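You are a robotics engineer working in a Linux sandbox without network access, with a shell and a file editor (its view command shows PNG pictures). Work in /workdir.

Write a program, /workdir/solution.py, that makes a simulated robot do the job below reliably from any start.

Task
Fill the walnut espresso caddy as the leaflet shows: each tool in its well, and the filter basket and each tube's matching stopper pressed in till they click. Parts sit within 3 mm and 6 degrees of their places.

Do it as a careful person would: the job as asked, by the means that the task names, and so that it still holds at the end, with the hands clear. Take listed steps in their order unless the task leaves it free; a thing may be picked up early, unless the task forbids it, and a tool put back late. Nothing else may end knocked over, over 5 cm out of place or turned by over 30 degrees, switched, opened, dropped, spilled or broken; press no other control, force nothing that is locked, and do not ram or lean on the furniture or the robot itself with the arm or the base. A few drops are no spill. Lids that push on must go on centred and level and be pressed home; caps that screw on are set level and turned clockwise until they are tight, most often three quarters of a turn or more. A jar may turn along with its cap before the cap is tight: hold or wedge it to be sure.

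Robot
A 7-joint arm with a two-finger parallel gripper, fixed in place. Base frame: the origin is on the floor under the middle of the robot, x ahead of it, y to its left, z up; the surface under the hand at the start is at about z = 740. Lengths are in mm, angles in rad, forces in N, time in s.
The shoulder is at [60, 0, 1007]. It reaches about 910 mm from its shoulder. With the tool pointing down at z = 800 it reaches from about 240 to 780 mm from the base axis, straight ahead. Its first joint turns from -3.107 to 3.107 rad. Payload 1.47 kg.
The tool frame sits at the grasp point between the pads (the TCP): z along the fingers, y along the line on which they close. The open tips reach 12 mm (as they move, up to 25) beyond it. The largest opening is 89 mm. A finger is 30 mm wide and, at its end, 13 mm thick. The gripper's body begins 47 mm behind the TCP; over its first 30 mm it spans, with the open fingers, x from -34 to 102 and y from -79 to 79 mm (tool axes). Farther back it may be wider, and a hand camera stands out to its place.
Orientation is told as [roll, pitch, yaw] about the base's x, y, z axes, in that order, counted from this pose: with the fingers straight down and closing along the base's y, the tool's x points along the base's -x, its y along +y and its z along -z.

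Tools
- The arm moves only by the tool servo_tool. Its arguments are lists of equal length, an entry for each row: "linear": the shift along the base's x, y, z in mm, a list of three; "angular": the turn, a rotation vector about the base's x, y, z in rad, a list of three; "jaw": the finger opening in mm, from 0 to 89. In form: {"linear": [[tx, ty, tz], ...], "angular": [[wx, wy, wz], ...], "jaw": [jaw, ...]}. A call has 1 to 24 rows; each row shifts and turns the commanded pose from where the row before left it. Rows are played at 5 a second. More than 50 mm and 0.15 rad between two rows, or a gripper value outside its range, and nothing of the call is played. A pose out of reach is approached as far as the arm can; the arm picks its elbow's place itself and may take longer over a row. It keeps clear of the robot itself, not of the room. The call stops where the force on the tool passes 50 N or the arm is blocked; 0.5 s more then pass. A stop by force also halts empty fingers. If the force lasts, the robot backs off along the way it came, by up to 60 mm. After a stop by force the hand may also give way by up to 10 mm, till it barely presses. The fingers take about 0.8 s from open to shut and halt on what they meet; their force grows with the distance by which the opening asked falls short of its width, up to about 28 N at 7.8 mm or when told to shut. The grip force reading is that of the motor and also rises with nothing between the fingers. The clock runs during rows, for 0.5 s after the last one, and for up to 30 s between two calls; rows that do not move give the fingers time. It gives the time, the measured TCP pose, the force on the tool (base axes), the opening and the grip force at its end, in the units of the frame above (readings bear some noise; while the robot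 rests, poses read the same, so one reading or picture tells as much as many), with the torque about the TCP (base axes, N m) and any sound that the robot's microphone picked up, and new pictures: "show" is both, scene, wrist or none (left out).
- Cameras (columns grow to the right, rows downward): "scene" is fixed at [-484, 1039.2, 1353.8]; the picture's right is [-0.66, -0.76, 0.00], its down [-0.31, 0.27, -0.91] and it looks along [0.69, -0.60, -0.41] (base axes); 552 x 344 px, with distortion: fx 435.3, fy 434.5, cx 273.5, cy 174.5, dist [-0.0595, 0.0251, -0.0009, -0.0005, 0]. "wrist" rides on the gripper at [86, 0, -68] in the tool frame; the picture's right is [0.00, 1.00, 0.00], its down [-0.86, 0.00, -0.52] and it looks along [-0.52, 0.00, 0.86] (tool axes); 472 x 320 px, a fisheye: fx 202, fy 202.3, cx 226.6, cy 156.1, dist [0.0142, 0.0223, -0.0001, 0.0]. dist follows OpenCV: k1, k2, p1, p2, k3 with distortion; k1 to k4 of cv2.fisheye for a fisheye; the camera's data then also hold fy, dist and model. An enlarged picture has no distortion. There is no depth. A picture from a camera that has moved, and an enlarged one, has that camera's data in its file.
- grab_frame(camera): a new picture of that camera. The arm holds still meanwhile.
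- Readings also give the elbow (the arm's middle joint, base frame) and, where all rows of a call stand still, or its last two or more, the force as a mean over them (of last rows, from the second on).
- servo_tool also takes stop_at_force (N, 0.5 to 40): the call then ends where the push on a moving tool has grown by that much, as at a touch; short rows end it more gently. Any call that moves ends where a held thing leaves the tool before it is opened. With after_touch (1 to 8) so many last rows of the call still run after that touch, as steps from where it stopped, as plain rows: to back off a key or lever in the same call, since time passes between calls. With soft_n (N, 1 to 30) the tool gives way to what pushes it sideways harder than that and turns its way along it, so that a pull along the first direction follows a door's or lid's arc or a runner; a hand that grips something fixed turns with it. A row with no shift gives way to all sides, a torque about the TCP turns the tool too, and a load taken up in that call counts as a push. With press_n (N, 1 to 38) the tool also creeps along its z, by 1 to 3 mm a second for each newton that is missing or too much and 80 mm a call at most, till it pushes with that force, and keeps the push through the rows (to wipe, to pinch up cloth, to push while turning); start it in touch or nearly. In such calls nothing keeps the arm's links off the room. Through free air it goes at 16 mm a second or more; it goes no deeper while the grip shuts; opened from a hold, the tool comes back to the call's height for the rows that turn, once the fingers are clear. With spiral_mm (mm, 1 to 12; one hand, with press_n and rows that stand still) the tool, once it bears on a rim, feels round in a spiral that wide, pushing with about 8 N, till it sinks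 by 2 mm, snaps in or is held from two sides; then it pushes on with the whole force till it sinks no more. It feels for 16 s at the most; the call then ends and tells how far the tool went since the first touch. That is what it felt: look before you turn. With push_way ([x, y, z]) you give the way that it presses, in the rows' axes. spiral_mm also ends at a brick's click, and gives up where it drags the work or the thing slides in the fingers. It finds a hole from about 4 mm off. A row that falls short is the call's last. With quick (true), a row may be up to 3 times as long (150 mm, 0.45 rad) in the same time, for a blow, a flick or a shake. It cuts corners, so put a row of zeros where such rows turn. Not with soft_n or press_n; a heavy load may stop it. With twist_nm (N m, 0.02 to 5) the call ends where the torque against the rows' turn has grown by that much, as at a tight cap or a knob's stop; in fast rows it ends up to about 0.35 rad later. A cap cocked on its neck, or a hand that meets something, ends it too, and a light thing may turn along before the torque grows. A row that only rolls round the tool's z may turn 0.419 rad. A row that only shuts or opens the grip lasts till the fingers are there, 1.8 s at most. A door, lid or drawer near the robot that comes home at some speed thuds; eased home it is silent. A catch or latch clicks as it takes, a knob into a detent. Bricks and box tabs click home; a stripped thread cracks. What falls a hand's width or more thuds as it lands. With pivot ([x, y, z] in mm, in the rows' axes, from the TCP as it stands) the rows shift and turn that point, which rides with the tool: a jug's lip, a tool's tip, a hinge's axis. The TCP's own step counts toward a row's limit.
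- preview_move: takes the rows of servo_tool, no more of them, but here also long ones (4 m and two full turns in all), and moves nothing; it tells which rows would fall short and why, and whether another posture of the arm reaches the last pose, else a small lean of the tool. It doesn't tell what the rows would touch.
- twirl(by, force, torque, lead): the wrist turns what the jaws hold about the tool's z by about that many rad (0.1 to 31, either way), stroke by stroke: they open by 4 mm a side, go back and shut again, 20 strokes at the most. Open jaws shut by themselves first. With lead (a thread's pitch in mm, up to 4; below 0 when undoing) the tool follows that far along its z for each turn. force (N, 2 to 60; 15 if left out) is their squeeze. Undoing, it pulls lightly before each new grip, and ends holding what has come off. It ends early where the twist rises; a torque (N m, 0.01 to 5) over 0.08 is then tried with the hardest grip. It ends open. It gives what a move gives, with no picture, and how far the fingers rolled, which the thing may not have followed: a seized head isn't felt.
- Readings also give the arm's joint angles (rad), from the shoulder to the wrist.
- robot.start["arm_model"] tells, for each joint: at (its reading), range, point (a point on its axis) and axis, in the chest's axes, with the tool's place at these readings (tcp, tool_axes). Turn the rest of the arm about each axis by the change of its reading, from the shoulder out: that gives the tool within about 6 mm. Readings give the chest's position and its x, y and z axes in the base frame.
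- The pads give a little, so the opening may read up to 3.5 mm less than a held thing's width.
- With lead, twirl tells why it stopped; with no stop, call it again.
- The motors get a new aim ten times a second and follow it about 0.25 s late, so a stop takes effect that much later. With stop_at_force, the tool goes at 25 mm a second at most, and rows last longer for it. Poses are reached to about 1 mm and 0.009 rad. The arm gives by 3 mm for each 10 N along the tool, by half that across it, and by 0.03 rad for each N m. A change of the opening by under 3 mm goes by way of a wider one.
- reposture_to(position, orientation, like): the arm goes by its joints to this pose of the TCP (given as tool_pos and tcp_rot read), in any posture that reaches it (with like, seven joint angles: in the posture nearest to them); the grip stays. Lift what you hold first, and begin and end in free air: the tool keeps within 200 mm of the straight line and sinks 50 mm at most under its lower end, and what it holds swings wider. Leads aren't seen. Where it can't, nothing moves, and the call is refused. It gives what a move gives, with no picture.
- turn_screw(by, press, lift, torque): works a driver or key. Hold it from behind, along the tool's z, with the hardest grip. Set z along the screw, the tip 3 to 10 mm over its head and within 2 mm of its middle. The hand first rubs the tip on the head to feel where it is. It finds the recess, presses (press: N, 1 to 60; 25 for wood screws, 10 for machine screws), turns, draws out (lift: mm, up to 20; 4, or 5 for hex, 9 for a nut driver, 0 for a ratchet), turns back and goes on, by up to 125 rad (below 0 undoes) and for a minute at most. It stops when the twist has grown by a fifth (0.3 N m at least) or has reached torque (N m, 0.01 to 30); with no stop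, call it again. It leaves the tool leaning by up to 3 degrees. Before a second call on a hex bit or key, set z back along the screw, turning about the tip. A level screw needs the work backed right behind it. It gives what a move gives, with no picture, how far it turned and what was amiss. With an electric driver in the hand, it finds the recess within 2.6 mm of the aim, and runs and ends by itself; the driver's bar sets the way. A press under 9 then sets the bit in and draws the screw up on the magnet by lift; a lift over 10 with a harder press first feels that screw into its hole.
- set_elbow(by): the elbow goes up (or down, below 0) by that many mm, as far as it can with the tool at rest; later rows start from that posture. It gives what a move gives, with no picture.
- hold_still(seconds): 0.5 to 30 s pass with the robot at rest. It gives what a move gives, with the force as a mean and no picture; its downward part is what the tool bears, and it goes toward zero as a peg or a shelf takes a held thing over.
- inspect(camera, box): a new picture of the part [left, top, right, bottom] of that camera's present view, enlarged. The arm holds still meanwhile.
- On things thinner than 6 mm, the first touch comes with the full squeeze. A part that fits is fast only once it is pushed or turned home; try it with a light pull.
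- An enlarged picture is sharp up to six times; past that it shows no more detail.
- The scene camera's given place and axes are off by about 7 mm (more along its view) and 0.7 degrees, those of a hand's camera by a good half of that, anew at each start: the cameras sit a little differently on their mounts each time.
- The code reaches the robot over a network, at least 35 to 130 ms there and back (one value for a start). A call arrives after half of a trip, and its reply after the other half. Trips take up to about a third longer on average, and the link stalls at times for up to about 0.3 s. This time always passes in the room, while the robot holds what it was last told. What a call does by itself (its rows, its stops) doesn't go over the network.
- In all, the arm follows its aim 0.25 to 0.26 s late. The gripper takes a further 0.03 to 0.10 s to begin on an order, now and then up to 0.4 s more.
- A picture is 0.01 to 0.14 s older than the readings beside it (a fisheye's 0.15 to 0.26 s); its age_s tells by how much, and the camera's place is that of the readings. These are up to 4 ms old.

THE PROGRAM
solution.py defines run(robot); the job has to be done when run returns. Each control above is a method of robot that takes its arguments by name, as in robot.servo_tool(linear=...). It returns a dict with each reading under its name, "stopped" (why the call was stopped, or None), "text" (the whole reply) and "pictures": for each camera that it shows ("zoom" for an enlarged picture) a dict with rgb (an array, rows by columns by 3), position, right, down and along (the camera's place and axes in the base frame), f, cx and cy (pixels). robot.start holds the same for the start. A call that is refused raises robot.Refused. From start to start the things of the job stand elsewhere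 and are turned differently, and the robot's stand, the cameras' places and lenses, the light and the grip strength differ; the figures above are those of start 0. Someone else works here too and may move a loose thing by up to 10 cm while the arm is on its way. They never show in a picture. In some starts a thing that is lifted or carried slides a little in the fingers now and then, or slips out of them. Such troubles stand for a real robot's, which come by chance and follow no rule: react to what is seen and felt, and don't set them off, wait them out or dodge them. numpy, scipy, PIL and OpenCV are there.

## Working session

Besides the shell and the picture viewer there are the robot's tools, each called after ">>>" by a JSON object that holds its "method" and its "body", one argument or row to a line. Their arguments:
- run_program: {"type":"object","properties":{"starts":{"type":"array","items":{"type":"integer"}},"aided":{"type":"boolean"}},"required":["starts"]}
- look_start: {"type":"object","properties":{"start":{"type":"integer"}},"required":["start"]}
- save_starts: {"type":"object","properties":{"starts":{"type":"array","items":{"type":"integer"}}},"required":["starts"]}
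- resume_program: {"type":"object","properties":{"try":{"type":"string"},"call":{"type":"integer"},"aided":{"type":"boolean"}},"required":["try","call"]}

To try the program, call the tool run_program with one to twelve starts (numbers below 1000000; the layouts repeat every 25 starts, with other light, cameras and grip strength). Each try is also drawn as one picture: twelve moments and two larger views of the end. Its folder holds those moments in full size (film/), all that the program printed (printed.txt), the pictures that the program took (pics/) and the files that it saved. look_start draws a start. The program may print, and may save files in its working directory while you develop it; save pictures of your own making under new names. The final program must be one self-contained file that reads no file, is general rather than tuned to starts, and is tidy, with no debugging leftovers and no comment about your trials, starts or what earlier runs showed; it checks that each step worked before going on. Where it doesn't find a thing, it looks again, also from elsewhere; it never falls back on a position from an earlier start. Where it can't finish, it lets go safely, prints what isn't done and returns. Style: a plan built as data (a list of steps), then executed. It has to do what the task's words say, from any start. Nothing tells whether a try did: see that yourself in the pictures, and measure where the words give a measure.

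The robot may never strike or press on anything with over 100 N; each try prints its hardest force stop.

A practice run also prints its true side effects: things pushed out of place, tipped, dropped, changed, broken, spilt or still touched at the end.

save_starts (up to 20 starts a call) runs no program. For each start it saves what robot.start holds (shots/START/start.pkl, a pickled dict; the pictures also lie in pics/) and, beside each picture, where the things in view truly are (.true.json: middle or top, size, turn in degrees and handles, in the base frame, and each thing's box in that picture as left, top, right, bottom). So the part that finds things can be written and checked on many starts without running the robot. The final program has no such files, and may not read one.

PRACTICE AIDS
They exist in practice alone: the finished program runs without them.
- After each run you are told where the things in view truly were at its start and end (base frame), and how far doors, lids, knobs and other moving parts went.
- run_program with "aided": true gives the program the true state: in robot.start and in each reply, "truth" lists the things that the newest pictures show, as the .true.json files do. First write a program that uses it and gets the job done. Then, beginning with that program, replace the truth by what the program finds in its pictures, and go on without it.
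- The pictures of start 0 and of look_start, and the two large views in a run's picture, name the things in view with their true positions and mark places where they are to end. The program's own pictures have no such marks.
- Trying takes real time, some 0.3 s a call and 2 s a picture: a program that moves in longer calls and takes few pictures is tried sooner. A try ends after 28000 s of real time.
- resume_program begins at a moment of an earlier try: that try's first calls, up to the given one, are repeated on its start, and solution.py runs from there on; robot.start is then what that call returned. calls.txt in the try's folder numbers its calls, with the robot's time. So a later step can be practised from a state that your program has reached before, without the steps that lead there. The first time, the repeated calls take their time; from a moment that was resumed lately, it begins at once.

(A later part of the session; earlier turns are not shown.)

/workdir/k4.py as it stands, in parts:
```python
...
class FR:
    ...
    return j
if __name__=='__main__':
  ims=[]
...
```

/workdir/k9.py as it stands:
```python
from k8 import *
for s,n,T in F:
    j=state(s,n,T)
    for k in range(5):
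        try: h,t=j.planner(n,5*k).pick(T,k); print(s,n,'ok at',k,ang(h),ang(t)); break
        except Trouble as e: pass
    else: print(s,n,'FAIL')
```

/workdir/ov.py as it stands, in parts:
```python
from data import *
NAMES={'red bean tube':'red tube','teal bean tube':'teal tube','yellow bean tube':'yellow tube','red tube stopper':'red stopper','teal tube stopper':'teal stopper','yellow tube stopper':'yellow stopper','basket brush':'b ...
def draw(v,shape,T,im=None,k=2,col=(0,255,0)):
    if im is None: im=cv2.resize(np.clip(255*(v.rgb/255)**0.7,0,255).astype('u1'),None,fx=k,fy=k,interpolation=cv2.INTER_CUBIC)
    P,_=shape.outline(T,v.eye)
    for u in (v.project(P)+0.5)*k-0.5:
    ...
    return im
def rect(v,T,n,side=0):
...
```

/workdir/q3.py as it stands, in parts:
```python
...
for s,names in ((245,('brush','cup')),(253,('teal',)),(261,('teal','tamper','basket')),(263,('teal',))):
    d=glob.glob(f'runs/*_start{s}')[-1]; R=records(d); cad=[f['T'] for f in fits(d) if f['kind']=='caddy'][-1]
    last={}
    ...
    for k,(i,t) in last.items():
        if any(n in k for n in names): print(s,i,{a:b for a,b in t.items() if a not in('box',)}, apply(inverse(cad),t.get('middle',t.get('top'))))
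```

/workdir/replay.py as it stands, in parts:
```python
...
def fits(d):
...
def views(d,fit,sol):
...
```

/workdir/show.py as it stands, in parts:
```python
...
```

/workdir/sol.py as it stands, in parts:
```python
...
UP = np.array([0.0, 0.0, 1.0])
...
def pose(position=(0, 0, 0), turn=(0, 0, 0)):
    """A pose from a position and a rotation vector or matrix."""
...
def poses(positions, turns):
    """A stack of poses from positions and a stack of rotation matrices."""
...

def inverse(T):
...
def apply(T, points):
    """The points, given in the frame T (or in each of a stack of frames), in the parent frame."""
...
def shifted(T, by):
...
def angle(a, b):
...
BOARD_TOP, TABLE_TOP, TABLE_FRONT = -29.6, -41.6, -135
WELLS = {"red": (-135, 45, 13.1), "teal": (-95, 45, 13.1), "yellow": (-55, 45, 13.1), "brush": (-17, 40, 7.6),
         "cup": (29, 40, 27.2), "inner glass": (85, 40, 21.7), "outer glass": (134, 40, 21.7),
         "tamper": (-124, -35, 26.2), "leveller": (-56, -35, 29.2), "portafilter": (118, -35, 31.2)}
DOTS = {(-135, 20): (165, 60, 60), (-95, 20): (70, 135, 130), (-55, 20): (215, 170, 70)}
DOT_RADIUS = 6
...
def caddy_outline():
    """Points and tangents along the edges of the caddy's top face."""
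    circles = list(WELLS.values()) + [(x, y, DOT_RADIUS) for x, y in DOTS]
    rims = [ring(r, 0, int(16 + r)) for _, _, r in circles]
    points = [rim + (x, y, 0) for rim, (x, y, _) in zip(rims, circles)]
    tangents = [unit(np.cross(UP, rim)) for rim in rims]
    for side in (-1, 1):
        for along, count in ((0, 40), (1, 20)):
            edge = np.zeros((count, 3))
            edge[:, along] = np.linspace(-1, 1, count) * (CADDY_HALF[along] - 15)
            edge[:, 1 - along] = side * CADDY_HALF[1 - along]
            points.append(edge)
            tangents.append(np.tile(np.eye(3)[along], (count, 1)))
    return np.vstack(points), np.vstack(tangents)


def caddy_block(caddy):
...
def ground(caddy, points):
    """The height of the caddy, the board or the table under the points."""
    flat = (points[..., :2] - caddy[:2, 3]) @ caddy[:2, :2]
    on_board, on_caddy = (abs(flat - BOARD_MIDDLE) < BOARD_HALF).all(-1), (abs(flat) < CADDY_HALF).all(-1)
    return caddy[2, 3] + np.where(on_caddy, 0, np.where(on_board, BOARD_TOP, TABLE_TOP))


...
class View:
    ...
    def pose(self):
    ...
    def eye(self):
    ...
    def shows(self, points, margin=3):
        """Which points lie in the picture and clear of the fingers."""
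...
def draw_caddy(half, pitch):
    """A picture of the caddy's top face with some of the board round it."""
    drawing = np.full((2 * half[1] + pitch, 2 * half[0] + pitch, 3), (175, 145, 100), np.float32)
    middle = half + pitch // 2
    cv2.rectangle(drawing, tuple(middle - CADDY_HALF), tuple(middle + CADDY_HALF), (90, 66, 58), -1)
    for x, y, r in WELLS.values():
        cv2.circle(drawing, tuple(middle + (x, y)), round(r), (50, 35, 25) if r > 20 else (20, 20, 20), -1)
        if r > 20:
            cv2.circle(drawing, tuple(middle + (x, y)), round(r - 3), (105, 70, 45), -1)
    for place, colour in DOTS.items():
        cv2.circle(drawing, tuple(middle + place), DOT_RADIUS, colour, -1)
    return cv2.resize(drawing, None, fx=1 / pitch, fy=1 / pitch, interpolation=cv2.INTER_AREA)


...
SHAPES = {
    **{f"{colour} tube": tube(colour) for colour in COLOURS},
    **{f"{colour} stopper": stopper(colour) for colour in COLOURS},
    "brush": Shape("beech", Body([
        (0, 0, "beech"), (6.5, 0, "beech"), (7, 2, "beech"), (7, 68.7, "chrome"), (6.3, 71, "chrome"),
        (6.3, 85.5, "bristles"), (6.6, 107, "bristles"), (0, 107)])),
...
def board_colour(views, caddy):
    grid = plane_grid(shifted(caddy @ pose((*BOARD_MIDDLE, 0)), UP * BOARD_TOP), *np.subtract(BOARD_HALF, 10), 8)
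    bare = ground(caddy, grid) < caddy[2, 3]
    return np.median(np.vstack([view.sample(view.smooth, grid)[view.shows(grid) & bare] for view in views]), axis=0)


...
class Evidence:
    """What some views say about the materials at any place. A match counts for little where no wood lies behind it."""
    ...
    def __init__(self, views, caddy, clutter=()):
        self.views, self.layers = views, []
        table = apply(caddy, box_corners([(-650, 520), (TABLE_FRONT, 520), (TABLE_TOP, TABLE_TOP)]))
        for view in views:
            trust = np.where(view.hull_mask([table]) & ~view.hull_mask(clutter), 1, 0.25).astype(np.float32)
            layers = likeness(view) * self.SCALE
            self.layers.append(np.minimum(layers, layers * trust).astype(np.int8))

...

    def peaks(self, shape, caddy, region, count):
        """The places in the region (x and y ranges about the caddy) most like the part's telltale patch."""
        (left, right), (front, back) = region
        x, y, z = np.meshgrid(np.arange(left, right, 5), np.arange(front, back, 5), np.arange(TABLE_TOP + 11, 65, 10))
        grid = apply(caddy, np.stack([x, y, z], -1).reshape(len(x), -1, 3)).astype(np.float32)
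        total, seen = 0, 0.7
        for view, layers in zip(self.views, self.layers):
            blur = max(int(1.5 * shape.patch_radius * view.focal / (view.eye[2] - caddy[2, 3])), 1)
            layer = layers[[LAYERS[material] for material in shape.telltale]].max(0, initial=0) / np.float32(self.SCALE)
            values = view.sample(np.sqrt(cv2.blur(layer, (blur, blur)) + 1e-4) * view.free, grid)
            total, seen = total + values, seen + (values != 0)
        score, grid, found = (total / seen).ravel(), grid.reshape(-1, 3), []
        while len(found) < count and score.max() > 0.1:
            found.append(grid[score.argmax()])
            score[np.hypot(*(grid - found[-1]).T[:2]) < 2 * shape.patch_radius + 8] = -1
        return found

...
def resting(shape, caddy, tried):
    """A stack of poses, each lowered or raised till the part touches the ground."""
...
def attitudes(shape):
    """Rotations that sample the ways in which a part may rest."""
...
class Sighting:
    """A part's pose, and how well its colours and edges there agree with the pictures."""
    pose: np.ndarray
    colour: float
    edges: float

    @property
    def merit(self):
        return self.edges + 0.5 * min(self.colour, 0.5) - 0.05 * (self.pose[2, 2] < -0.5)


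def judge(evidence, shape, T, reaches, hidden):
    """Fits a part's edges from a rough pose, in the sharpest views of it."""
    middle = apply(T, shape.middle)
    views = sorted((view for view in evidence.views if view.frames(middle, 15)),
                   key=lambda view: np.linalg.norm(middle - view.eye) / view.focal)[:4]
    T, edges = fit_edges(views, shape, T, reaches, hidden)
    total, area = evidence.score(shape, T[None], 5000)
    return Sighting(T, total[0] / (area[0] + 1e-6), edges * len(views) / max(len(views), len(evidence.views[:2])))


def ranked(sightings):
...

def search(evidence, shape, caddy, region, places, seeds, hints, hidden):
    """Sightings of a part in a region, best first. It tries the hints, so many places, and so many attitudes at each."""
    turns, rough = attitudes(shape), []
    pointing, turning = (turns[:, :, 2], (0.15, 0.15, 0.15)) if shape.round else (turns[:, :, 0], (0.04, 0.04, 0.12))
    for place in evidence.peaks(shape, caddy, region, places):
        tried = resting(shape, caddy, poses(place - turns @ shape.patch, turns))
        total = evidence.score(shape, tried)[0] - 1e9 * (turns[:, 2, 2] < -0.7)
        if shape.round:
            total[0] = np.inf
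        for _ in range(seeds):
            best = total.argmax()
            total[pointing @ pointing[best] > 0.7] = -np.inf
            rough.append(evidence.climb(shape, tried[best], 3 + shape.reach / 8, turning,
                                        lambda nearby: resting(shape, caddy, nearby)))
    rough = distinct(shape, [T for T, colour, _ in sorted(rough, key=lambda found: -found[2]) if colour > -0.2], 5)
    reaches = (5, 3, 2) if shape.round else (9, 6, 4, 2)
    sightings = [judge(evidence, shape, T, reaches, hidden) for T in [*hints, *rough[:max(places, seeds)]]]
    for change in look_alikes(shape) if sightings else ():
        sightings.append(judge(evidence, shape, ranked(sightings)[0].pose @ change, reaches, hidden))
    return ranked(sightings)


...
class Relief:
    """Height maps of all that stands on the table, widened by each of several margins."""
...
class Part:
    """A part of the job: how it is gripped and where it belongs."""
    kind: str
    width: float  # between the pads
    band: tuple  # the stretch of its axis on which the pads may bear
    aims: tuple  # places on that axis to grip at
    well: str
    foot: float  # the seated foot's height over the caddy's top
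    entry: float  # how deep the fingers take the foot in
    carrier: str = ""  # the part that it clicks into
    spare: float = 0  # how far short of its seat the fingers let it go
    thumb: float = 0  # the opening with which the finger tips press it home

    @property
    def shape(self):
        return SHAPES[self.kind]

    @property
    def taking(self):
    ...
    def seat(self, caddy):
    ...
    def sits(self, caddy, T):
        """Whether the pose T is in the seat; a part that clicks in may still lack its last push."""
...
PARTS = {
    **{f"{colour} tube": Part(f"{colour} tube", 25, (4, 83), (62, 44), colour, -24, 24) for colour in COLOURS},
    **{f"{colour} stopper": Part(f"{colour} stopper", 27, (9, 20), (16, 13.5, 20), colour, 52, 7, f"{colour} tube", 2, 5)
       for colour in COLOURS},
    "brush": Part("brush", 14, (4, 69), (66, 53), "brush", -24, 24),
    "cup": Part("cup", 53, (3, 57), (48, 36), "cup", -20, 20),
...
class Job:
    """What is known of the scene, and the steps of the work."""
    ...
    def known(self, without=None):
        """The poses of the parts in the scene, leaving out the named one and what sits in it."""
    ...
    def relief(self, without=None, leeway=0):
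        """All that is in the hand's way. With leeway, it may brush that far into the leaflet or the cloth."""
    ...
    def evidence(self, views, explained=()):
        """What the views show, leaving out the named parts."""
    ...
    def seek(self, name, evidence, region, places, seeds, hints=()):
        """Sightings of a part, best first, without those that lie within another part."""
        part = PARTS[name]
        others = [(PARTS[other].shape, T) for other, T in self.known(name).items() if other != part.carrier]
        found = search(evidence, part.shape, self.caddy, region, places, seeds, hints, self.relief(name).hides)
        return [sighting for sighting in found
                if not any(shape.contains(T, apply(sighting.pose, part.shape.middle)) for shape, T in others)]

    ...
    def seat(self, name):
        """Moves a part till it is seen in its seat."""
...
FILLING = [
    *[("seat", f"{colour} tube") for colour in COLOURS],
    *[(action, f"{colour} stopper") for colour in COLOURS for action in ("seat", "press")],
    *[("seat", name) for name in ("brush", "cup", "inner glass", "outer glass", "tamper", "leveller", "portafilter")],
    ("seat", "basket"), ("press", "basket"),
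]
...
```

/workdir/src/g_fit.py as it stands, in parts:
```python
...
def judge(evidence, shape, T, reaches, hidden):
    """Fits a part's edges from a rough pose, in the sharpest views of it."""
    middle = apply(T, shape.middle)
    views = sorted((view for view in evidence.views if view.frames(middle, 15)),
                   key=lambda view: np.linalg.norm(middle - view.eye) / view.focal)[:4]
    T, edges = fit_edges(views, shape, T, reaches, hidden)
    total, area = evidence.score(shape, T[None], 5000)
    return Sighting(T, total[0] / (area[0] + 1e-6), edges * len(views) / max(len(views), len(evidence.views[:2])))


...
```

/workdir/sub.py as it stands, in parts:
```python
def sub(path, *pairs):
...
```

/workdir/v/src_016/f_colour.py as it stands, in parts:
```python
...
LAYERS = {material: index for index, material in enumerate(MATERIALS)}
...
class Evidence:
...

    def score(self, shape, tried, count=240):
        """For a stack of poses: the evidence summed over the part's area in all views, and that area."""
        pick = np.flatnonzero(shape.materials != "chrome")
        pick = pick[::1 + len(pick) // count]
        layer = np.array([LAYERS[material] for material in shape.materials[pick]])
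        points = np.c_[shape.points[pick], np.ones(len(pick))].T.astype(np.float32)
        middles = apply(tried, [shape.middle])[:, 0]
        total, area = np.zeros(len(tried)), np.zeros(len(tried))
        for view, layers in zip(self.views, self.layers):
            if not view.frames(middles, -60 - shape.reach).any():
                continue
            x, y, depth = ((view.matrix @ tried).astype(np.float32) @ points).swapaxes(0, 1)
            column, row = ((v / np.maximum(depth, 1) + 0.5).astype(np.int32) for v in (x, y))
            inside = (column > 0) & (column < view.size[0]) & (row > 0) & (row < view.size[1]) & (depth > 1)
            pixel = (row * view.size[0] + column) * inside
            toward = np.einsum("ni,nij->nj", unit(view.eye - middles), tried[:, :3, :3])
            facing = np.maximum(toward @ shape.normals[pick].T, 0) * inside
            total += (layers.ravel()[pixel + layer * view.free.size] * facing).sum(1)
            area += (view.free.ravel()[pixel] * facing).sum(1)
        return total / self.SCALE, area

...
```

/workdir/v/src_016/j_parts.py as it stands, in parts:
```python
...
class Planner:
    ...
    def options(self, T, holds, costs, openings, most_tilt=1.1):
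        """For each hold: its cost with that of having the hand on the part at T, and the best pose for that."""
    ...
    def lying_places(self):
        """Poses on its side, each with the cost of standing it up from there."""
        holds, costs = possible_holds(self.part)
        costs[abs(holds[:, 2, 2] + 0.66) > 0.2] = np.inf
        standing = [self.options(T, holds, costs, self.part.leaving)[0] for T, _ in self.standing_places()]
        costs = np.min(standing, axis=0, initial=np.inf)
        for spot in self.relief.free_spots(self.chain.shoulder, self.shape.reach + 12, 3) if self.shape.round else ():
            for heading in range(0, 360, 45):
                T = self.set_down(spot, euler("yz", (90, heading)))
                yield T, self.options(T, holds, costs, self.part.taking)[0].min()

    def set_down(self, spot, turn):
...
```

```bash
cd /workdir && sed -i "s/, apply(inverse(cad),t.get('middle',t.get('top'))))/, [apply(inverse(cad),v) for v in t.values() if isinstance(v,list) and len(v)==3 and np.ndim(v)==1 and not isinstance(v[0],dict) and v[2]>500])/" q3.py && python3 q3.py
```

```text
245 1137 {'name': 'basket brush', 'centre': [413.0, 310.0, 812.0], 'size': [14.0, 14.0, 108.0], 'yaw': -63.0, 'tilt': 0, 'foot_top_z': [758.0, 866.0]} [array([-17.1,  40.1,  30.5])]
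245 1137 {'name': 'black dosing cup', 'centre': [88.0, 961.0, 29.0], 'size': [53.0, 53.0, 58.0], 'yaw': -169.0, 'tilt': 0, 'foot_top_z': [0.0, 58.0]} []
253 1003 {'name': 'teal bean tube', 'centre': [468.0, 262.0, 800.0], 'size': [25.0, 25.0, 85.0], 'yaw': -20.0, 'tilt': 0, 'foot_top_z': [758.0, 843.0]} [array([-94.3,  45.1,  18.7])]
253 1003 {'name': 'teal tube stopper', 'centre': [242.0, 328.0, 762.0], 'size': [27.0, 27.0, 21.0], 'yaw': 173.0, 'tilt': 0, 'foot_top_z': [752.0, 773.0]} [array([-300.8,  -67.9,  -19.3])]
261 1502 {'name': 'teal bean tube', 'centre': [432.0, 368.0, 800.0], 'size': [25.0, 25.0, 85.0], 'yaw': -93.0, 'tilt': 0, 'foot_top_z': [758.0, 843.0]} [array([-94.7,  44.5,  18.8])]
261 1502 {'name': 'basket brush', 'centre': [484.0, 309.0, 812.0], 'size': [14.0, 14.0, 108.0], 'yaw': -15.0, 'tilt': 0, 'foot_top_z': [758.0, 866.0]} [array([-16.2,  39.6,  30.8])]
261 1502 {'name': 'coffee tamper', 'centre': [377.0, 326.0, 21.0], 'size': [51.0, 51.0, 74.0], 'yaw': 55.0, 'tilt': 99, 'foot_top_z': [-19.0, 60.0]} []
261 1502 {'name': 'teal tube stopper', 'centre': [313.0, 531.0, 762.0], 'size': [27.0, 27.0, 21.0], 'yaw': 161.0, 'tilt': 0, 'foot_top_z': [752.0, 773.0]} [array([-294.1,   75.7,  -19.2])]
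261 1502 {'name': 'filter basket', 'centre': [569.0, 119.0, 780.0], 'size': [59.0, 59.0, 26.0], 'yaw': -44.0, 'tilt': 57, 'foot_top_z': [748.0, 812.0]} [array([178.2, -34.7,  -1.2])]
263 794 {'name': 'teal bean tube', 'centre': [416.0, -146.0, 800.0], 'size': [25.0, 25.0, 85.0], 'yaw': -154.0, 'tilt': 0, 'foot_top_z': [758.0, 843.0]} [array([-93.9,  45. ,  18.5])]
263 794 {'name': 'teal tube stopper', 'centre': [590.0, 60.0, 762.0], 'size': [27.0, 27.0, 21.0], 'yaw': 88.0, 'tilt': 0, 'foot_top_z': [752.0, 773.0]} [array([-299.9,  219. ,  -19.5])]
```

```bash
cd /workdir && python3 - <<'E'
import cv2,glob
from show import sheet
ims=[]
for s in (245,261,253,263):
    f=sorted(glob.glob(f'runs/016_start{s}/film/*'))
    print(f[-3:])
E
```

```text
['runs/016_start245/film/09_1510s.png', 'runs/016_start245/film/10_1765s.png', 'runs/016_start245/film/11_2084s.png']
['runs/016_start261/film/09_1699s.png', 'runs/016_start261/film/10_1985s.png', 'runs/016_start261/film/11_2422s.png']
['runs/016_start253/film/09_1281s.png', 'runs/016_start253/film/10_1583s.png', 'runs/016_start253/film/11_1802s.png']
['runs/016_start263/film/09_1026s.png', 'runs/016_start263/film/10_1201s.png', 'runs/016_start263/film/11_1356s.png']
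```

```bash
cd /workdir && sed -n 255,306p runs/016_start261/trace.txt | cut -c1-150; python3 m1.py "[(261,[828,829,832,833]),(253,[119,120])]" 3
```

```text
 818 1376 1656 DROP basket u0.74 [172.6 -23.5  61.5] t0.3
 821 1380 1658 TROUBLE dropped for a test
 823 1382 1659   release [172.6 -23.5   0.1] t0.3
 832 1391 1671   seek basket 2 [197.  -35.2  -5.7] t82.8 c0.52 e0.22 | next 8 c0.23 e0.25
 832 1391 1673   seek basket 2 [197.8 -36.1  -3.9] t83.1 c0.49 e0.27 | next 9 c0.14 e0.25
 840 1404 1685   seek basket 2 [195.9 -31.4  -5.3] t81.2 c0.47 e0.23 | next 29 c0.46 e0.23
 840 1404 1687   seek basket 2 [194.  -38.6  -7.4] t77.8 c0.30 e0.30 | next 9 c0.22 e0.24
 848 1415 1700   seek basket 2 [197.5 -32.8  -7.1] t82.9 c0.53 e0.24 | next 36 c0.24 e0.24
 848 1415 1703   seek basket 2 [196.8 -35.4  -5.7] t82.4 c0.53 e0.27 | next 7 c0.26 e0.29
 884 1453 1739   recheck teal stopper 12 c0.94 e0.61 [-0.1 -0.2 -0.9] t6.5
 884 1453 1742   seek teal tube 12 [-175.5  441.4  -38.6] t14.4 c-0.00 e0.00 | next 126 c0.00 e0.00
 884 1453 1744   seek tamper 12 [-139.9  329.6  -11.8] t104.6 c-0.24 e0.49 | next 10 c-0.15 e0.34
 884 1453 1745   seek basket 12 [191.8 -23.9  25.3] t90.4 c0.32 e0.22 | next 27 c0.24 e0.17
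 892 1470 1758   seek tamper 2 [-59.3 341.7  25.7] t146.6 c-0.22 e0.31 | next 98 c-0.50 e0.36
 892 1470 1761   seek tamper 2 [-63.2 334.2 -34.1] t51.4 c-0.46 e0.33 | next 12 c-0.40 e0.29
 900 1483 1773   seek basket 2 [191.1 -24.4  23.2] t90.4 c0.23 e0.22 | next 6 c0.11 e0.22
 900 1483 1775   seek basket 2 [196.3 -36.9  -4.9] t81.8 c0.51 e0.28 | next 8 c0.12 e0.23
 908 1496 1787   seek basket 2 [197.1 -30.2  -5.6] t81.9 c0.49 e0.22 | next 6 c0.44 e0.24
 908 1496 1788   seek basket 2 [197.6 -35.4  -4.6] t82.5 c0.55 e0.26 | next 156 c0.20 e0.22
 916 1510 1802   seek basket 2 [196. -30.  -6.] t80.4 c0.46 e0.26 | next 30 c0.46 e0.23
 916 1510 1804   seek basket 2 [194.  -38.4  -7.1] t77.4 c0.25 e0.30 | next 8 c0.25 e0.25
 916 1510 1813   seek teal tube 12 [-175.5  441.4  -38.6] t14.4 c-0.00 e0.00 | next 126 c0.00 e0.00
 916 1510 1822   seek tamper 12 [-140.    10.4   39.1] t107.9 c0.14 e0.18 | next 8 c0.12 e0.18
 916 1510 1826   seek basket 12 [191.8 -23.9  25.5] t90.2 c0.32 e0.22 | next 53 c0.23 e0.21
 924 1533 1841   seek basket 2 [191.4 -24.9  23. ] t91.5 c0.26 e0.23 | next 36 c0.19 e0.18
 924 1533 1843   seek basket 2 [193.9 -37.9  -7.7] t79.0 c0.36 e0.32 | next 10 c0.16 e0.28
 932 1544 1853   seek basket 2 [195.7 -30.6  -6.4] t80.7 c0.50 e0.24 | next 33 c0.35 e0.22
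 932 1544 1855   seek basket 2 [195.5 -38.2  -4.5] t79.3 c0.45 e0.27 | next 8 c0.27 e0.25
 940 1557 1866   seek basket 2 [193.8 -38.1  -8.6] t77.8 c0.25 e0.26 | next 8 c0.29 e0.22
 940 1557 1868   seek basket 2 [193.9 -38.4  -8.3] t78.2 c0.24 e0.29 | next 9 c0.31 e0.25
 976 1597 1904   recheck teal stopper 12 c0.94 e0.58 [ 0.1  0.4 -0.5] t1.8
 976 1597 1907   seek teal tube 12 none
 976 1597 1909   seek tamper 12 [-126.   331.8   11.8] t119.0 c-0.25 e0.42 | next 13 c-0.13 e0.38
 976 1597 1911   seek basket 12 [199.6 -27.2  -0.2] t91.9 c0.41 e0.31 | next 6 c0.34 e0.24
 984 1616 1925   seek basket 2 [198.4 -27.2  -3.9] t92.5 c0.55 e0.28 | next 35 c0.38 e0.23
 984 1616 1927   seek basket 2 [193.9 -38.4  -7.3] t78.5 c0.34 e0.29 | next 11 c0.27 e0.25
 992 1627 1937   seek basket 2 [196.8 -30.9  -4.7] t81.2 c0.45 e0.24 | next 33 c0.29 e0.23
 992 1627 1938   seek basket 2 [194.7 -44.1  -6.1] t79.2 c0.39 e0.24 | next 11 c0.27 e0.26
1000 1637 1949   seek basket 2 [197.3 -31.7  -6.1] t82.5 c0.54 e0.23 | next 31 c0.42 e0.24
1000 1637 1950   seek basket 2 [194.8 -35.6  -6.1] t78.2 c0.44 e0.27 | next 12 c0.52 e0.20
1000 1637 1954   seek teal tube 12 none
1000 1637 1958   seek tamper 12 [-67.6 -72.2  31.9] t104.4 c0.16 e0.19 | next 71 c0.16 e0.19
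1000 1637 1962   seek basket 12 [199.9 -28.9  -2.3] t88.4 c0.34 e0.33 | next 25 c0.35 e0.26
1008 1658 1977   seek basket 2 [199.  -30.1  -6.4] t88.1 c0.61 e0.27 | next 6 c0.45 e0.24
1008 1658 1978   seek basket 2 [194.7 -36.2  -6.8] t77.8 c0.42 e0.28 | next 9 c0.50 e0.21
1016 1672 1989   seek basket 2 [195.6 -35.7  -8.9] t79.6 c0.41 e0.24 | next 6 c0.38 e0.24
1016 1672 1991   seek basket 2 [193.9 -37.9  -7.5] t78.3 c0.34 e0.28 | next 8 c0.38 e0.22
1024 1685 2002   seek basket 2 [188.6 -18.6  21.3] t86.0 c0.36 e0.23 | next 36 c0.35 e0.23
1024 1685 2003   seek basket 2 [195.9 -35.7  -6.1] t81.0 c0.49 e0.25 | next 9 c0.43 e0.25
1024 1685 2005 TROUBLE it is not to be seen
1024 1685 2005 TROUBLE it is not in its seat
1036 1712 2020    caddy 4 [0.5 0.3 0. ] yaw 0.00 sup 0.69 z 781.2
```

View /workdir/v/a.png

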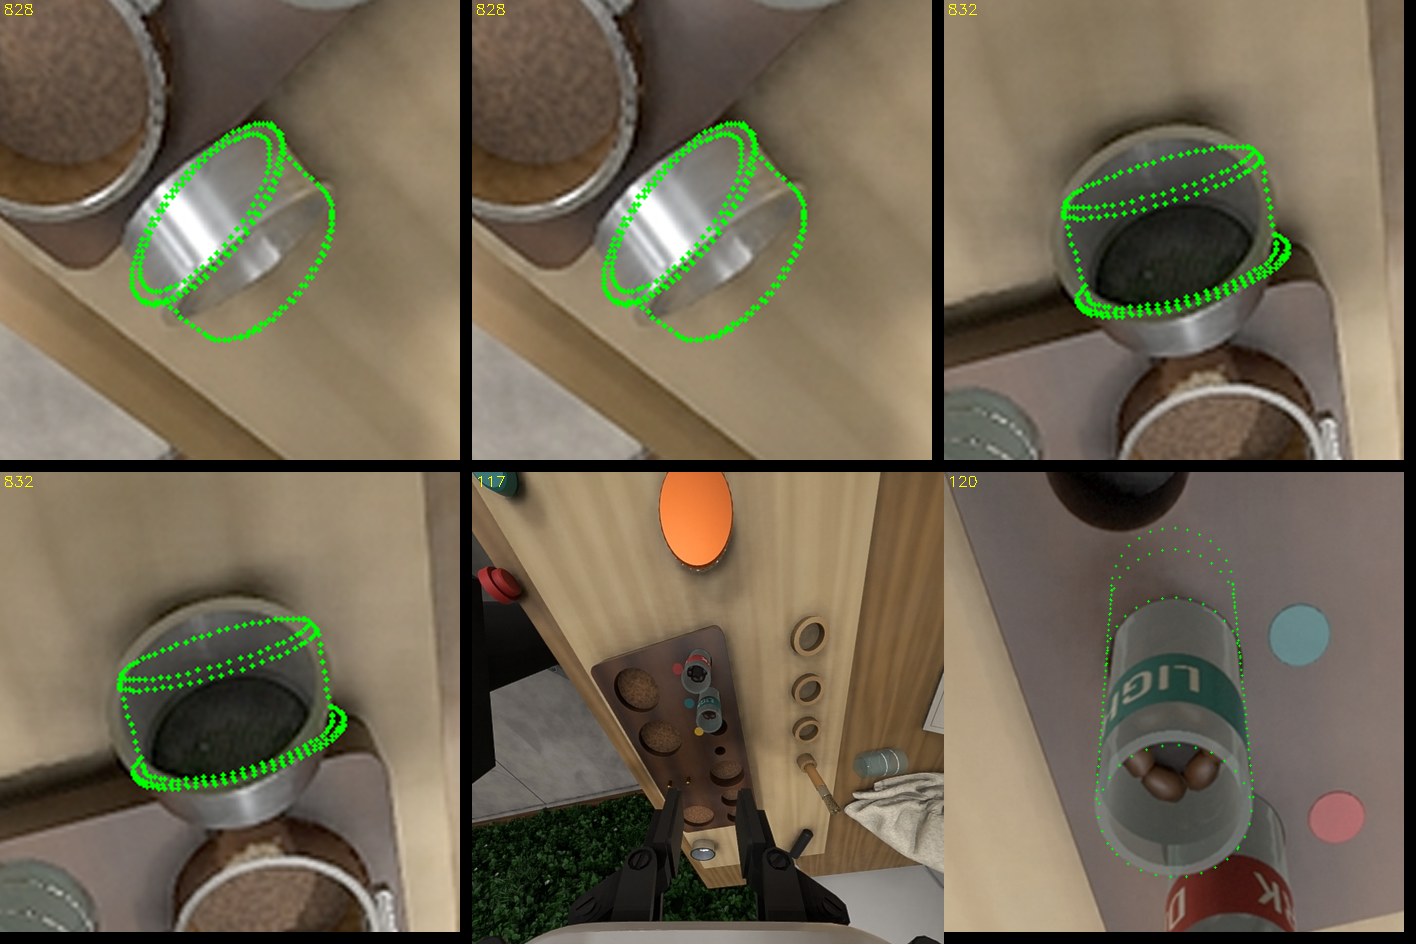

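```bash
cd /workdir && python3 - <<'E'
from sub import sub
sub('b_model.py',('''WELLS = {"red": (-135, 45, 13.1), "teal": (-95, 45, 13.1), "yellow": (-55, 45, 13.1), "brush": (-17, 40, 7.6),
         "cup": (29, 40, 27.2), "inner glass": (85, 40, 21.7), "outer glass": (134, 40, 21.7),
         "tamper": (-124, -35, 26.2), "leveller": (-56, -35, 29.2), "portafilter": (118, -35, 31.2)}
''','''WELLS = {  # x, y, radius and depth
    "red tube": (-135, 45, 13.1, 24), "teal tube": (-95, 45, 13.1, 24), "yellow tube": (-55, 45, 13.1, 24),
    "brush": (-17, 40, 7.6, 24), "cup": (29, 40, 27.2, 20), "inner glass": (85, 40, 21.7, 16),
    "outer glass": (134, 40, 21.7, 16), "tamper": (-124, -35, 26.2, 12), "leveller": (-56, -35, 29.2, 12),
    "portafilter": (118, -35, 31.2, 10)}
'''),
('circles = list(WELLS.values()) + [','circles = [well[:3] for well in WELLS.values()] + ['),
('''    """The height of the caddy, the board or the table under the points."""''','''    """The height of the well, the caddy, the board or the table under the points."""'''),
('''    return caddy[2, 3] + np.where(on_caddy, 0, np.where(on_board, BOARD_TOP, TABLE_TOP))''',
'''    wells, height = np.array(list(WELLS.values())), np.where(on_board, BOARD_TOP, TABLE_TOP)
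    in_well = np.square(flat[on_caddy][:, None] - wells[:, :2]).sum(-1) < np.square(wells[:, 2] + 2)
    height[on_caddy] = -(in_well * wells[:, 3]).max(1)
    return caddy[2, 3] + height'''))
sub('d_caddy.py',('for x, y, r in WELLS.values():','for x, y, r, _ in WELLS.values():'))
sub('f_colour.py',('bare = ground(caddy, grid) < caddy[2, 3]','bare = ground(caddy, grid) < caddy[2, 3] + BOARD_TOP + 1'),
('self.views, self.layers = views, []','self.views, self.caddy, self.layers = views, caddy, []'),
('def peaks(self, shape, caddy, region, count):','def peaks(self, shape, region, count):'),
('grid = apply(caddy, np.stack([x, y, z], -1)','grid = apply(self.caddy, np.stack([x, y, z], -1)'),
('(view.eye[2] - caddy[2, 3])','(view.eye[2] - self.caddy[2, 3])'))
sub('g_fit.py',('''    """A part's pose, and how well its colours and edges there agree with the pictures."""
    pose: np.ndarray
    colour: float
    edges: float
''','''    """A part's pose, how well its colours and edges there agree with the pictures, and the share of it under ground."""
    pose: np.ndarray
    colour: float
    edges: float
    sunk: float
'''),
('0.5 * min(self.colour, 0.5) - 0.05 *','0.5 * min(self.colour, 0.5) - self.sunk - 0.05 *'),
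('''    return Sighting(T, total[0] / (area[0] + 1e-6), edges * len(views) / max(len(views), len(evidence.views[:2])))''',
'''    points = apply(T, shape.points)
    return Sighting(T, total[0] / (area[0] + 1e-6), edges * len(views) / max(len(views), len(evidence.views[:2])),
                    np.mean(points[:, 2] < ground(evidence.caddy, points) - 4))'''),
('def search(evidence, shape, caddy, region,','def search(evidence, shape, region,'),
('turns, rough = attitudes(shape), []','caddy, turns, rough = evidence.caddy, attitudes(shape), []'),
('evidence.peaks(shape, caddy, region, places)','evidence.peaks(shape, region, places)'))
sub('j_parts.py',('''    well: str
    foot: float  # the seated foot's height over the caddy's top
    entry: float  # how deep the fingers take the foot in
    carrier: str = ""  # the part that it clicks into
''','''    well: str
    foot: float  # the seated foot's height over the caddy's top
    entry: float  # how deep the fingers take the foot in
    carrier: str = ""  # the part that it clicks into
'''),
('(62, 44), colour, -24, 24)','(62, 44), f"{colour} tube", -24, 24)'),
('(16, 13.5, 20), colour, 52,','(16, 13.5, 20), f"{colour} tube", 52,'))
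sub('k_job.py',('search(evidence, part.shape, self.caddy, region,','search(evidence, part.shape, region,'))
E
python3 build.py dev.py; cat o7.py; cat > q4.py <<'E'
# true vs empty seat support in close/wide views
from sol import *
import sol
from replay import *
np.set_printoptions(precision=2,linewidth=200,suppress=True)
order=[n for a,n in FILLING if a=='seat']; out={n:([],[]) for n in order}
for d in sorted(glob.glob('runs/015_start*'))[:6]:
    k=0
    for f in fits(d):
        if f['kind']=='recheck' and len(f['views'])==2:
            cad,T0=f['extra']; ns=[n for n in order if PARTS[n].kind==f['name'] and PARTS[n].sits(cad,T0)]
            if not ns: continue
            V=views(d,f,sol); i=order.index(ns[0]); E=Evidence(V,cad,[caddy_block(cad)])
            for n in order[i:]:
                p=PARTS[n]; T=p.seat(cad)
                if n!=ns[0] and not all(v.shows(apply(T,p.shape.hull),8).mean()>0.7 for v in V): continue
                R=Relief(cad,[apply(PARTS[m].seat(cad),s) for m in order[:i+1] if m!=n and PARTS[m].carrier!=n for s in PARTS[m].shape.slabs])
                s=judge(E,p.shape,T,(3,2,1.5),R.hides); out[n][n!=ns[0]].append((s.edges,s.colour,s.sunk,p.sits(cad,s.pose)))
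for n,(a,b) in out.items(): print('%-15s'%n,'true',len(a),np.min(a,0),np.max(a,0),'empty',len(b),b and np.max(b,0))
E
python3 q4.py
```

```text
import re,glob,sys,numpy as np
np.set_printoptions(suppress=True,linewidth=250,precision=1)
S={}
for d in sorted(g for p in sys.argv[1:] for g in glob.glob(f'runs/{p}_*')):
    Ls=open(d+'/trace.txt').read().split('\n'); nm=''
    for i,l in enumerate(Ls):
        m=re.search(r'recheck (.*) (\d+) c(\S+) e(\S+) \[(.*)\] t(\S+)',l)
        if m:
            n=m[1].split()[-1]; k=int(m[2]); o=np.array(m[5].split(),float); nm=n
            kind={1:'last',4:'review'}.get(k) or ('seated' if k==2 and 'caddy' in Ls[i-1] else None)
            if kind: S.setdefault((kind,n),[]).append((float(m[4]),float(m[4])+.5*min(float(m[3]),.5),np.hypot(*o[:2]),o[2],float(m[6])))
        m=re.search(r'held c e(\S+)',l)
        if m: S.setdefault(('held',nm),[]).append((float(m[1]),0,0,0,0))
for k in sorted(S):
    A=np.array(S[k]); s=lambda c,r=1:' '.join('%.2f'%x if c<2 else '%.1f'%x for x in np.sort(A[:,c])[::r][:3])
    if k[0]=='held': print(*k,len(A),'e',s(0),'med %.2f'%np.median(A[:,0]))
    elif k[0]=='last': print(*k,len(A),'merit',s(1),'med %.2f'%np.median(A[:,1]),'| xy',s(2,-1))
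    else: print(*k,len(A),'e',s(0),'med %.2f'%np.median(A[:,0]),'| xy',s(2,-1),'| z',s(3),'..',s(3,-1),'| t',s(4,-1))
red tube        true 6 [ 0.54 -0.2   0.    1.  ] [ 0.75 -0.09  0.    1.  ] empty 0 []
teal tube       true 6 [ 0.62 -0.12  0.    1.  ] [ 0.77 -0.04  0.    1.  ] empty 6 [ 0.2  -0.71  0.01  1.  ]
yellow tube     true 6 [ 0.54 -0.15  0.    1.  ] [ 0.79 -0.06  0.    1.  ] empty 6 [ 0.18 -0.69  0.    1.  ]
red stopper     true 6 [0.58 0.42 0.   1.  ] [0.73 0.43 0.   1.  ] empty 12 [ 0.34 -0.92  0.    1.  ]
teal stopper    true 6 [0.61 0.23 0.   1.  ] [0.79 0.24 0.   1.  ] empty 18 [ 0.34 -0.87  0.    1.  ]
yellow stopper  true 6 [0.57 0.23 0.   1.  ] [0.81 0.24 0.   1.  ] empty 12 [ 0.3  -0.95  0.    1.  ]
brush           true 6 [ 0.53 -0.33  0.    1.  ] [ 0.65 -0.26  0.    1.  ] empty 7 [ 0.21 -0.95  0.06  1.  ]
cup             true 6 [ 0.52 -0.06  0.    1.  ] [0.73 0.07 0.   1.  ] empty 6 [ 0.23 -0.73  0.    1.  ]
inner glass     true 6 [ 0.53 -0.23  0.    1.  ] [ 0.79 -0.04  0.    1.  ] empty 0 []
outer glass     true 6 [ 0.55 -0.14  0.    1.  ] [0.72 0.06 0.   1.  ] empty 3 [ 0.29 -0.84  0.04  1.  ]
tamper          true 6 [ 0.46 -0.01  0.    1.  ] [0.7  0.03 0.01 1.  ] empty 0 []
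leveller        true 6 [0.64 0.15 0.   1.  ] [0.79 0.17 0.   1.  ] empty 0 []
portafilter     true 6 [ 0.56 -0.04  0.    1.  ] [0.62 0.09 0.   1.  ] empty 0 []
basket          true 6 [0.53 0.11 0.   1.  ] [0.57 0.17 0.   1.  ] empty 6 [ 0.59 -0.89  0.    1.  ]
```

```bash
cd /workdir && python3 - <<'E'
from sub import sub
sub('f_colour.py',('''    def score(self, shape, tried, count=240):
        """For a stack of poses: the evidence summed over the part's area in all views, and that area."""
        pick = np.flatnonzero(shape.materials != "chrome")''','''    def score(self, shape, tried, count=240, exposed=True):
        """For a stack of poses: the evidence summed over the part's exposed area in all views, and that area."""
        pick = np.flatnonzero((shape.materials != "chrome") & exposed)'''),
('''layer = np.array([LAYERS[material] for material in shape.materials[pick]])''','''layer = np.array([LAYERS[material] for material in shape.materials[pick]], int)'''))
sub('g_fit.py',('''    total, area = evidence.score(shape, T[None], 5000)
    points = apply(T, shape.points)
''','''    points = apply(T, shape.points)
    floor, top = ground(evidence.caddy, points), evidence.caddy[2, 3]
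    total, area = evidence.score(shape, T[None], 5000, (points[:, 2] > top) | (floor < top + BOARD_TOP + 1))
'''),('np.mean(points[:, 2] < ground(evidence.caddy, points) - 4))','np.mean(points[:, 2] < floor - 4))'))
E
python3 build.py dev.py; sed -i 's/\[:6\]:/[:12]:/; s/(s.edges,s.colour,s.sunk,/(s.edges,s.colour,s.merit,/' q4.py; time python3 q4.py
```

```text
red tube        true 11 [ 0.47 -0.1   0.45  1.  ] [0.75 0.03 0.73 1.  ] empty 0 []
teal tube       true 11 [ 0.55 -0.11  0.55  1.  ] [0.78 0.05 0.77 1.  ] empty 11 [ 0.2  -0.7  -0.15  1.  ]
yellow tube     true 11 [ 0.53 -0.14  0.52  1.  ] [0.79 0.01 0.77 1.  ] empty 11 [ 0.19 -0.71 -0.17  1.  ]
red stopper     true 11 [0.58 0.42 0.79 1.  ] [0.81 0.44 1.03 1.  ] empty 22 [ 0.34 -0.91 -0.12  1.  ]
teal stopper    true 11 [0.61 0.23 0.72 1.  ] [0.79 0.24 0.91 1.  ] empty 33 [ 0.34 -0.83 -0.09  1.  ]
yellow stopper  true 11 [0.57 0.23 0.69 1.  ] [0.81 0.24 0.93 1.  ] empty 22 [ 0.32 -0.95 -0.17  1.  ]
brush           true 12 [ 0.26 -0.55 -0.12  1.  ] [ 0.68 -0.06  0.61  1.  ] empty 13 [ 0.21 -0.94 -0.27  1.  ]
cup             true 11 [ 0.52 -0.06  0.53  1.  ] [0.73 0.09 0.72 1.  ] empty 12 [ 0.23 -0.74 -0.14  1.  ]
inner glass     true 11 [ 0.53 -0.17  0.44  1.  ] [0.79 0.05 0.77 1.  ] empty 0 []
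outer glass     true 11 [ 0.55 -0.07  0.52  1.  ] [0.76 0.19 0.84 1.  ] empty 5 [ 0.29 -0.84 -0.15  1.  ]
tamper          true 11 [0.46 0.12 0.53 1.  ] [0.7  0.22 0.81 1.  ] empty 0 []
leveller        true 11 [0.6  0.13 0.68 1.  ] [0.8  0.17 0.87 1.  ] empty 0 []
portafilter     true 11 [ 0.48 -0.04  0.51  1.  ] [0.64 0.09 0.66 1.  ] empty 0 []
basket          true 11 [0.53 0.11 0.59 1.  ] [0.6  0.18 0.67 1.  ] empty 11 [ 0.6  -0.89  0.13  1.  ]
real	1m45.283s
user	2m19.249s
sys	0m15.578s
```

```bash
cd /workdir && cat > q5.py <<'E'
from sol import *
import sol,time
from replay import *
from k4 import FR
np.set_printoptions(precision=1,linewidth=200,suppress=True)
order=[n for a,n in FILLING if a=='seat']
def mk(d,cad,seated):
    j=Job(FR); j.caddy=cad; j.seated=set(seated); return j
def show(j,r): return ' | '.join('%s t%.0f c%.2f e%.2f m%.2f'%((inverse(j.caddy)@s.pose)[:3,3],np.degrees(angle(s.pose[:3,2],UP)),s.colour,s.edges,s.merit) for s in r[:2])
def redo(s,name,lo,hi,upto=None,**kw):
    d=glob.glob(f'runs/*_start{s}')[-1]; k=0
    for f in fits(d):
        if f['kind']=='seek' and f['name']==PARTS[name].kind and lo<=f['views'][-1][0]<=hi:
            j=mk(d,f['extra'],order[:order.index(upto or name)]); V=views(d,f,sol); t=time.time()
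            x,y,_=apply(inverse(j.caddy)@f['T'],PARTS[name].shape.patch)
            if len(V)>2: r=j.seek(name,j.evidence(V,j.known()),((-560, 480), (-150, 400)),6,3); kind='survey'
            elif V[0].focal>330: r=j.seek(name,j.evidence(V),((x-30,x+30),(y-30,y+30)),2,4,**kw); kind='close'
            else: r=j.seek(name,j.evidence(V,j.known()),((x-140,x+140),(y-140,y+140)),3,3); kind='wide'
            print(s,name,V[-1].n,kind,'%.0f'%V[0].focal,show(j,r),'%.1fs'%(time.time()-t))
if __name__=='__main__':
    redo(253,'teal tube',110,195); redo(263,'teal tube',110,195); redo(245,'brush',446,530); redo(255,'yellow stopper',280,300)
E
python3 q5.py; sed -n 86,108p runs/016_start255/trace.txt | cut -c1-150
```

```text
253 teal tube 120 close 677 [-95.2  44.7 -24. ] t0 c-0.05 e0.62 m0.59 | [-95.2  44.7 -24. ] t0 c-0.06 e0.62 m0.59 2.2s
253 teal tube 193 survey 311 [-94.9  44.6 -23.4] t0 c0.07 e0.65 m0.68 | [-95.   44.7 -23.3] t0 c0.06 e0.65 m0.68 5.0s
253 teal tube 193 survey 311 [-94.9  44.6 -23.4] t0 c0.07 e0.65 m0.68 | [-95.   44.7 -23.3] t0 c0.06 e0.65 m0.68 4.7s
263 teal tube 121 close 678 [-95.5  44.7 -24.3] t0 c0.04 e0.78 m0.80 | [-95.6  44.7 -24.3] t0 c0.04 e0.77 m0.80 1.1s
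263 teal tube 158 survey 312 [-95.5  44.7 -23.5] t0 c0.19 e0.65 m0.75 | [-95.5  44.7 -23.6] t0 c0.19 e0.65 m0.75 5.1s
263 teal tube 158 survey 312 [-95.5  44.7 -23.5] t0 c0.19 e0.65 m0.75 | [-95.5  44.7 -23.6] t0 c0.19 e0.65 m0.75 5.4s
263 teal tube 194 survey 312 [-95.1  44.6 -23.2] t0 c0.04 e0.64 m0.66 | [-95.1  44.6 -23.2] t0 c0.04 e0.64 m0.66 5.3s
263 teal tube 194 survey 312 [-95.1  44.6 -23.2] t0 c0.04 e0.64 m0.66 | [-95.1  44.6 -23.2] t0 c0.04 e0.64 m0.66 4.2s
245 brush 455 close 590 [-15.9  39.6 -24.2] t1 c-0.05 e0.66 m0.64 | [-16.6  39.8 -23.1] t1 c-0.11 e0.66 m0.61 2.3s
245 brush 456 wide 207 [ 60.  173.8 -23.1] t40 c-0.26 e0.31 m0.18 | [ 62.3 181.3 -25.5] t43 c-0.33 e0.32 m0.16 1.9s
255 yellow stopper 288 close 1167  0.3s
255 yellow stopper 289 wide 208 [-176.6  257.4  -18.7] t176 c0.99 e0.73 m0.93 | [-176.2  258.8  -19.4] t176 c0.95 e0.70 m0.90 1.1s
255 yellow stopper 296 close 1216 [-177.3  258.4  -19.7] t180 c0.97 e0.75 m0.95 | [-177.3  258.4  -19.7] t180 c0.97 e0.75 m0.95 1.1s
 271  471  647   recheck yellow stopper 1 c0.93 e0.76 [-0.7 -0.8  0.1] t0.8
 276  481  654    held c e0.76 dmid [-0. -0.  0.] drot [ 0.  0. -0.] w 27.0
 278  486  659    STOP reposture_to the held thing left the tool; the commanded pose is now the measured one
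 278  486  659    HEARD thud
 278  486  659 TROUBLE the held thing left the tool; the commanded pose is now the measured one
 280  488  660   release [-93.7 140.6 -24.5] t35.2
 289  497  670   seek yellow stopper 2 [-92.7 145.6 -16.7] t42.2 c-0.97 e0.16 | next 8 c-0.97 e0.09
 289  497  671   seek yellow stopper 2 [-177.8  257.5  -47.5] t4.5 c0.90 e0.73 | next 28 c0.96 e0.72
 297  510  683   seek yellow stopper 2 [-177.3  258.4  -19.8] t179.9 c0.97 e0.75 | next 28 c0.97 e0.70
 297  510  690 TROUBLE there is no place to take it to
 305  524  704   seek yellow stopper 2 [-177.3  258.4  -48.2] t0.6 c0.97 e0.71 | next 28 c0.97 e0.75
 305  524  710   plan b0 tilt 0 tight 1.2 [ 0.   0.  33.3]
 310  538  717   recheck yellow stopper 1 c0.94 e0.51 [-0.9 -0.8  3.3] t2.4
 315  546  724    held c e0.36 dmid [ 0. -0. -0.] drot [-0. -0.  0.] w 26.7
 320  554  738    held c e0.34 dmid [-0. -0.  0.] drot [-0. -0. -0.] w 26.7
 320  554  738    caddy 1 [-0.8 -0.4  0. ] yaw -0.03 sup 0.83 z 781.3
 322  563  744    insert True [-0.   0.   0.8] tilt 0 F [ 0.9  0.1 -0.5]
 323  564  745   release [-55.  45.  52.] t0.0
 332  576  758    caddy 2 [ 0.7  0.4 -0. ] yaw -0.02 sup 0.81 z 781.3
 332  576  759   recheck yellow stopper 2 c0.27 e0.61 [ 0.2 -0.2  2.8] t0.2
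 332  576  759 SEATED yellow stopper
 335  584  763 TROUBLE stopped in row 2: the force on the tool changed by as much as was asked; the commanded pose now lies on the row's line, as far 
 344  592  778   seek brush 2 [ 55.1 166.7 -29.4] t0.1 c0.37 e0.71 | next 146 c-0.02 e0.67
```

```bash
cd /workdir && python3 - <<'E'
from sub import sub
sub('j_parts.py',('(16, 13.5, 20), f"{colour} tube", 52, 7, f"{colour} tube", 2, 5)','(16, 13.5, 20, 0), f"{colour} tube", 52, 7,\n                                 f"{colour} tube", 2, 5)'),
('''        """Poses on its side, each with the cost of standing it up from there."""''','''        """Poses on its side, on the board or just over it, each with the cost of standing it up from there."""'''),
('''                yield T, self.options(T, holds, costs, self.part.taking)[0].min()
''','''                onward = self.options(T, holds, costs, self.part.taking)[0].min()
                yield from ((T, onward), (shifted(T, UP * 12), onward + 3))
'''))
E
python3 build.py dev.py; cat k7.py; time python3 k9.py
```

```text
from k4 import *
def ang(t): return round(np.degrees(np.arccos(np.clip(-t[2,2],-1,1))))
def chain(j,n):
    txt=''
    for k in range(4):
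        try:
            P=j.planner(n); T=j.loose[n]; h,tool=P.pick(T,0); _,t2,fin=P.destination(h[None],np.zeros(1))
        except Trouble as e: return False,txt+' FAIL '+str(e)[:14]
        txt+=' [b%d %d>%d]'%(ang(h),ang(tool),ang(t2))
        if fin: return True,txt
        j.loose[n]=t2@inverse(h)
    return False,txt+' LOOP'
if __name__=='__main__':
  out=[]
  for s in eval(sys.argv[1]):
    j=job(s); C=j.caddy; rng=np.random.default_rng(s); ok=tot=0
    for a,n in FILLING:
        if a=='press' or n not in j.loose: continue
        sh=PARTS[n].shape; T0=j.loose[n]; R=j.relief(n)
        for kind in 'md':
            if rng.random()<0.35: continue
            for _ in range(200):
                m0=apply(T0,sh.middle); u=rng.random()**2
                if kind=='m': m=m0+rng.uniform(40,100)*pose(turn=UP*rng.uniform(0,6.3))[:3,0]; turn=pose(turn=UP*rng.uniform(-.5,.5))[:3,:3]@(T0[:3,:3] if T0[2,2]<.5 or not sh.round else np.eye(3))
                else: m=m0*(1-u)+u*PARTS[n].seat(C)[:3,3]+rng.normal(size=3)*35; turn=euler('yz',((rng.choice([90,90,90,180]) if sh.height<60 else 98 if n=='tamper' else 90) if sh.round else 0,rng.uniform(0,360)))
                T=resting(sh,C,poses(m-turn@sh.middle,turn[None]))[0]
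                g=ground(C,apply(T,sh.hull)); loc=apply(inverse(C),apply(T,sh.middle))
                if R.gaps(T[None],sh.points,[0])[0,0]>-0.3 and np.ptp(g)<1 and loc[1]>-120: break
            else: continue
            j.loose[n]=T; good,txt=chain(j,n); ok+=good; tot+=1
            if not good:
                print(s,kind,n,loc[:2].round(),'r%.0f'%np.hypot(*(apply(T,sh.middle)-j.shoulder)[:2]),'t%d'%np.degrees(angle(T[:3,2],UP)),txt,flush=True); out.append((s,n,T))
        del j.loose[n]; j.seated.add(n)
    print(s,ok,'/',tot,flush=True)
  pickle.dump(out,open('v/fail%d.pkl'%eval(sys.argv[1])[0],'wb'))
100 teal tube ok at 2 120 30
103 brush ok at 1 90 0
109 teal stopper ok at 0 120 60
102 yellow tube ok at 4 60 30
105 teal stopper ok at 0 120 60
105 brush ok at 1 60 30
real	0m55.276s
user	0m50.584s
sys	0m4.289s
```

```bash
cd /workdir && cat > q6.py <<'E'
from q5 import *
d=glob.glob('runs/*_start261')[-1]; sh=SHAPES['basket']
for f in fits(d):
    if f['kind']=='seek' and f['name']=='basket' and f['views'][-1][0] in range(828,925) and len(f['views'])==2:
        V=views(d,f,sol)
        if V[0].focal<330: continue
        j=mk(d,f['extra'],order[:-1]); E=j.evidence(V); R=j.relief('basket'); t=time.time()
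        turns=attitudes(sh); m=apply(f['T'],sh.middle)
        tried=resting(sh,j.caddy,poses(m-turns@sh.middle,turns))
        r=ranked([judge(E,sh,T,(14,9,5,3,2),R.hides) for T in tried])
        print(V[-1].n,len(tried),apply(inverse(j.caddy),m),show(j,r),'%.1fs'%(time.time()-t))
        r=sorted(r,key=lambda s:-s.edges); print('    ',show(j,r))
E
python3 q6.py
```

```text
831 119 [184.1 -36.1  -4. ] [198.3 -30.5  -5.3] t87 c0.63 e0.24 m0.49 | [196.1 -26.4   3.4] t97 c0.70 e0.24 m0.48 23.4s
     [167.9 -34.3  -8.9] t57 c-0.51 e0.62 m0.36 | [168.  -34.3  -8.9] t57 c-0.50 e0.62 m0.37
839 119 [183.1 -32.1  -3.3] [197.7 -30.2  -6.8] t86 c0.61 e0.25 m0.49 | [196.6 -30.3  13.4] t93 c0.60 e0.21 m0.46 24.9s
     [167.8 -34.6  -8.8] t57 c-0.53 e0.65 m0.39 | [167.8 -34.6  -8.8] t57 c-0.55 e0.65 m0.37
847 119 [184.6 -33.9  -5.5] [198.1 -25.5  -2.6] t95 c0.60 e0.31 m0.55 | [197.6 -33.6  -8.1] t83 c0.52 e0.25 m0.49 29.4s
     [168.  -34.3  -8.7] t57 c-0.52 e0.65 m0.39 | [168.  -34.3  -8.7] t57 c-0.52 e0.65 m0.39
899 119 [180.5 -31.9  23.1] [195.8 -30.7  -5.6] t82 c0.46 e0.22 m0.46 | [188.6 -22.6  22.7] t89 c0.44 e0.23 m0.45 28.4s
     [168.  -34.4  -8.7] t57 c-0.54 e0.66 m0.38 | [168.  -34.4  -8.7] t57 c-0.55 e0.65 m0.38
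907 119 [184.3 -31.9  -3.7] [198.3 -25.4  -2.8] t95 c0.56 e0.31 m0.55 | [198.5 -30.   -6.9] t86 c0.61 e0.27 m0.51 26.7s
     [168.2 -34.2  -8.7] t57 c-0.51 e0.62 m0.36 | [168.2 -34.2  -8.8] t57 c-0.50 e0.61 m0.36
915 119 [183.3 -31.6  -3.8] [198.  -30.2  -7.1] t86 c0.61 e0.25 m0.50 | [196.9 -33.   -8.1] t82 c0.53 e0.24 m0.49 26.2s
     [167.9 -34.5  -9. ] t57 c-0.55 e0.60 m0.32 | [167.9 -34.5  -9. ] t57 c-0.54 e0.60 m0.33
923 119 [180.7 -32.4  22.7] [197.2 -30.7  -7.2] t86 c0.61 e0.24 m0.48 | [188.1 -23.   21.6] t88 c0.40 e0.24 m0.44 23.1s
     [167.9 -34.6  -9.3] t57 c-0.58 e0.59 m0.30 | [167.9 -34.6  -9.3] t57 c-0.58 e0.59 m0.30
```

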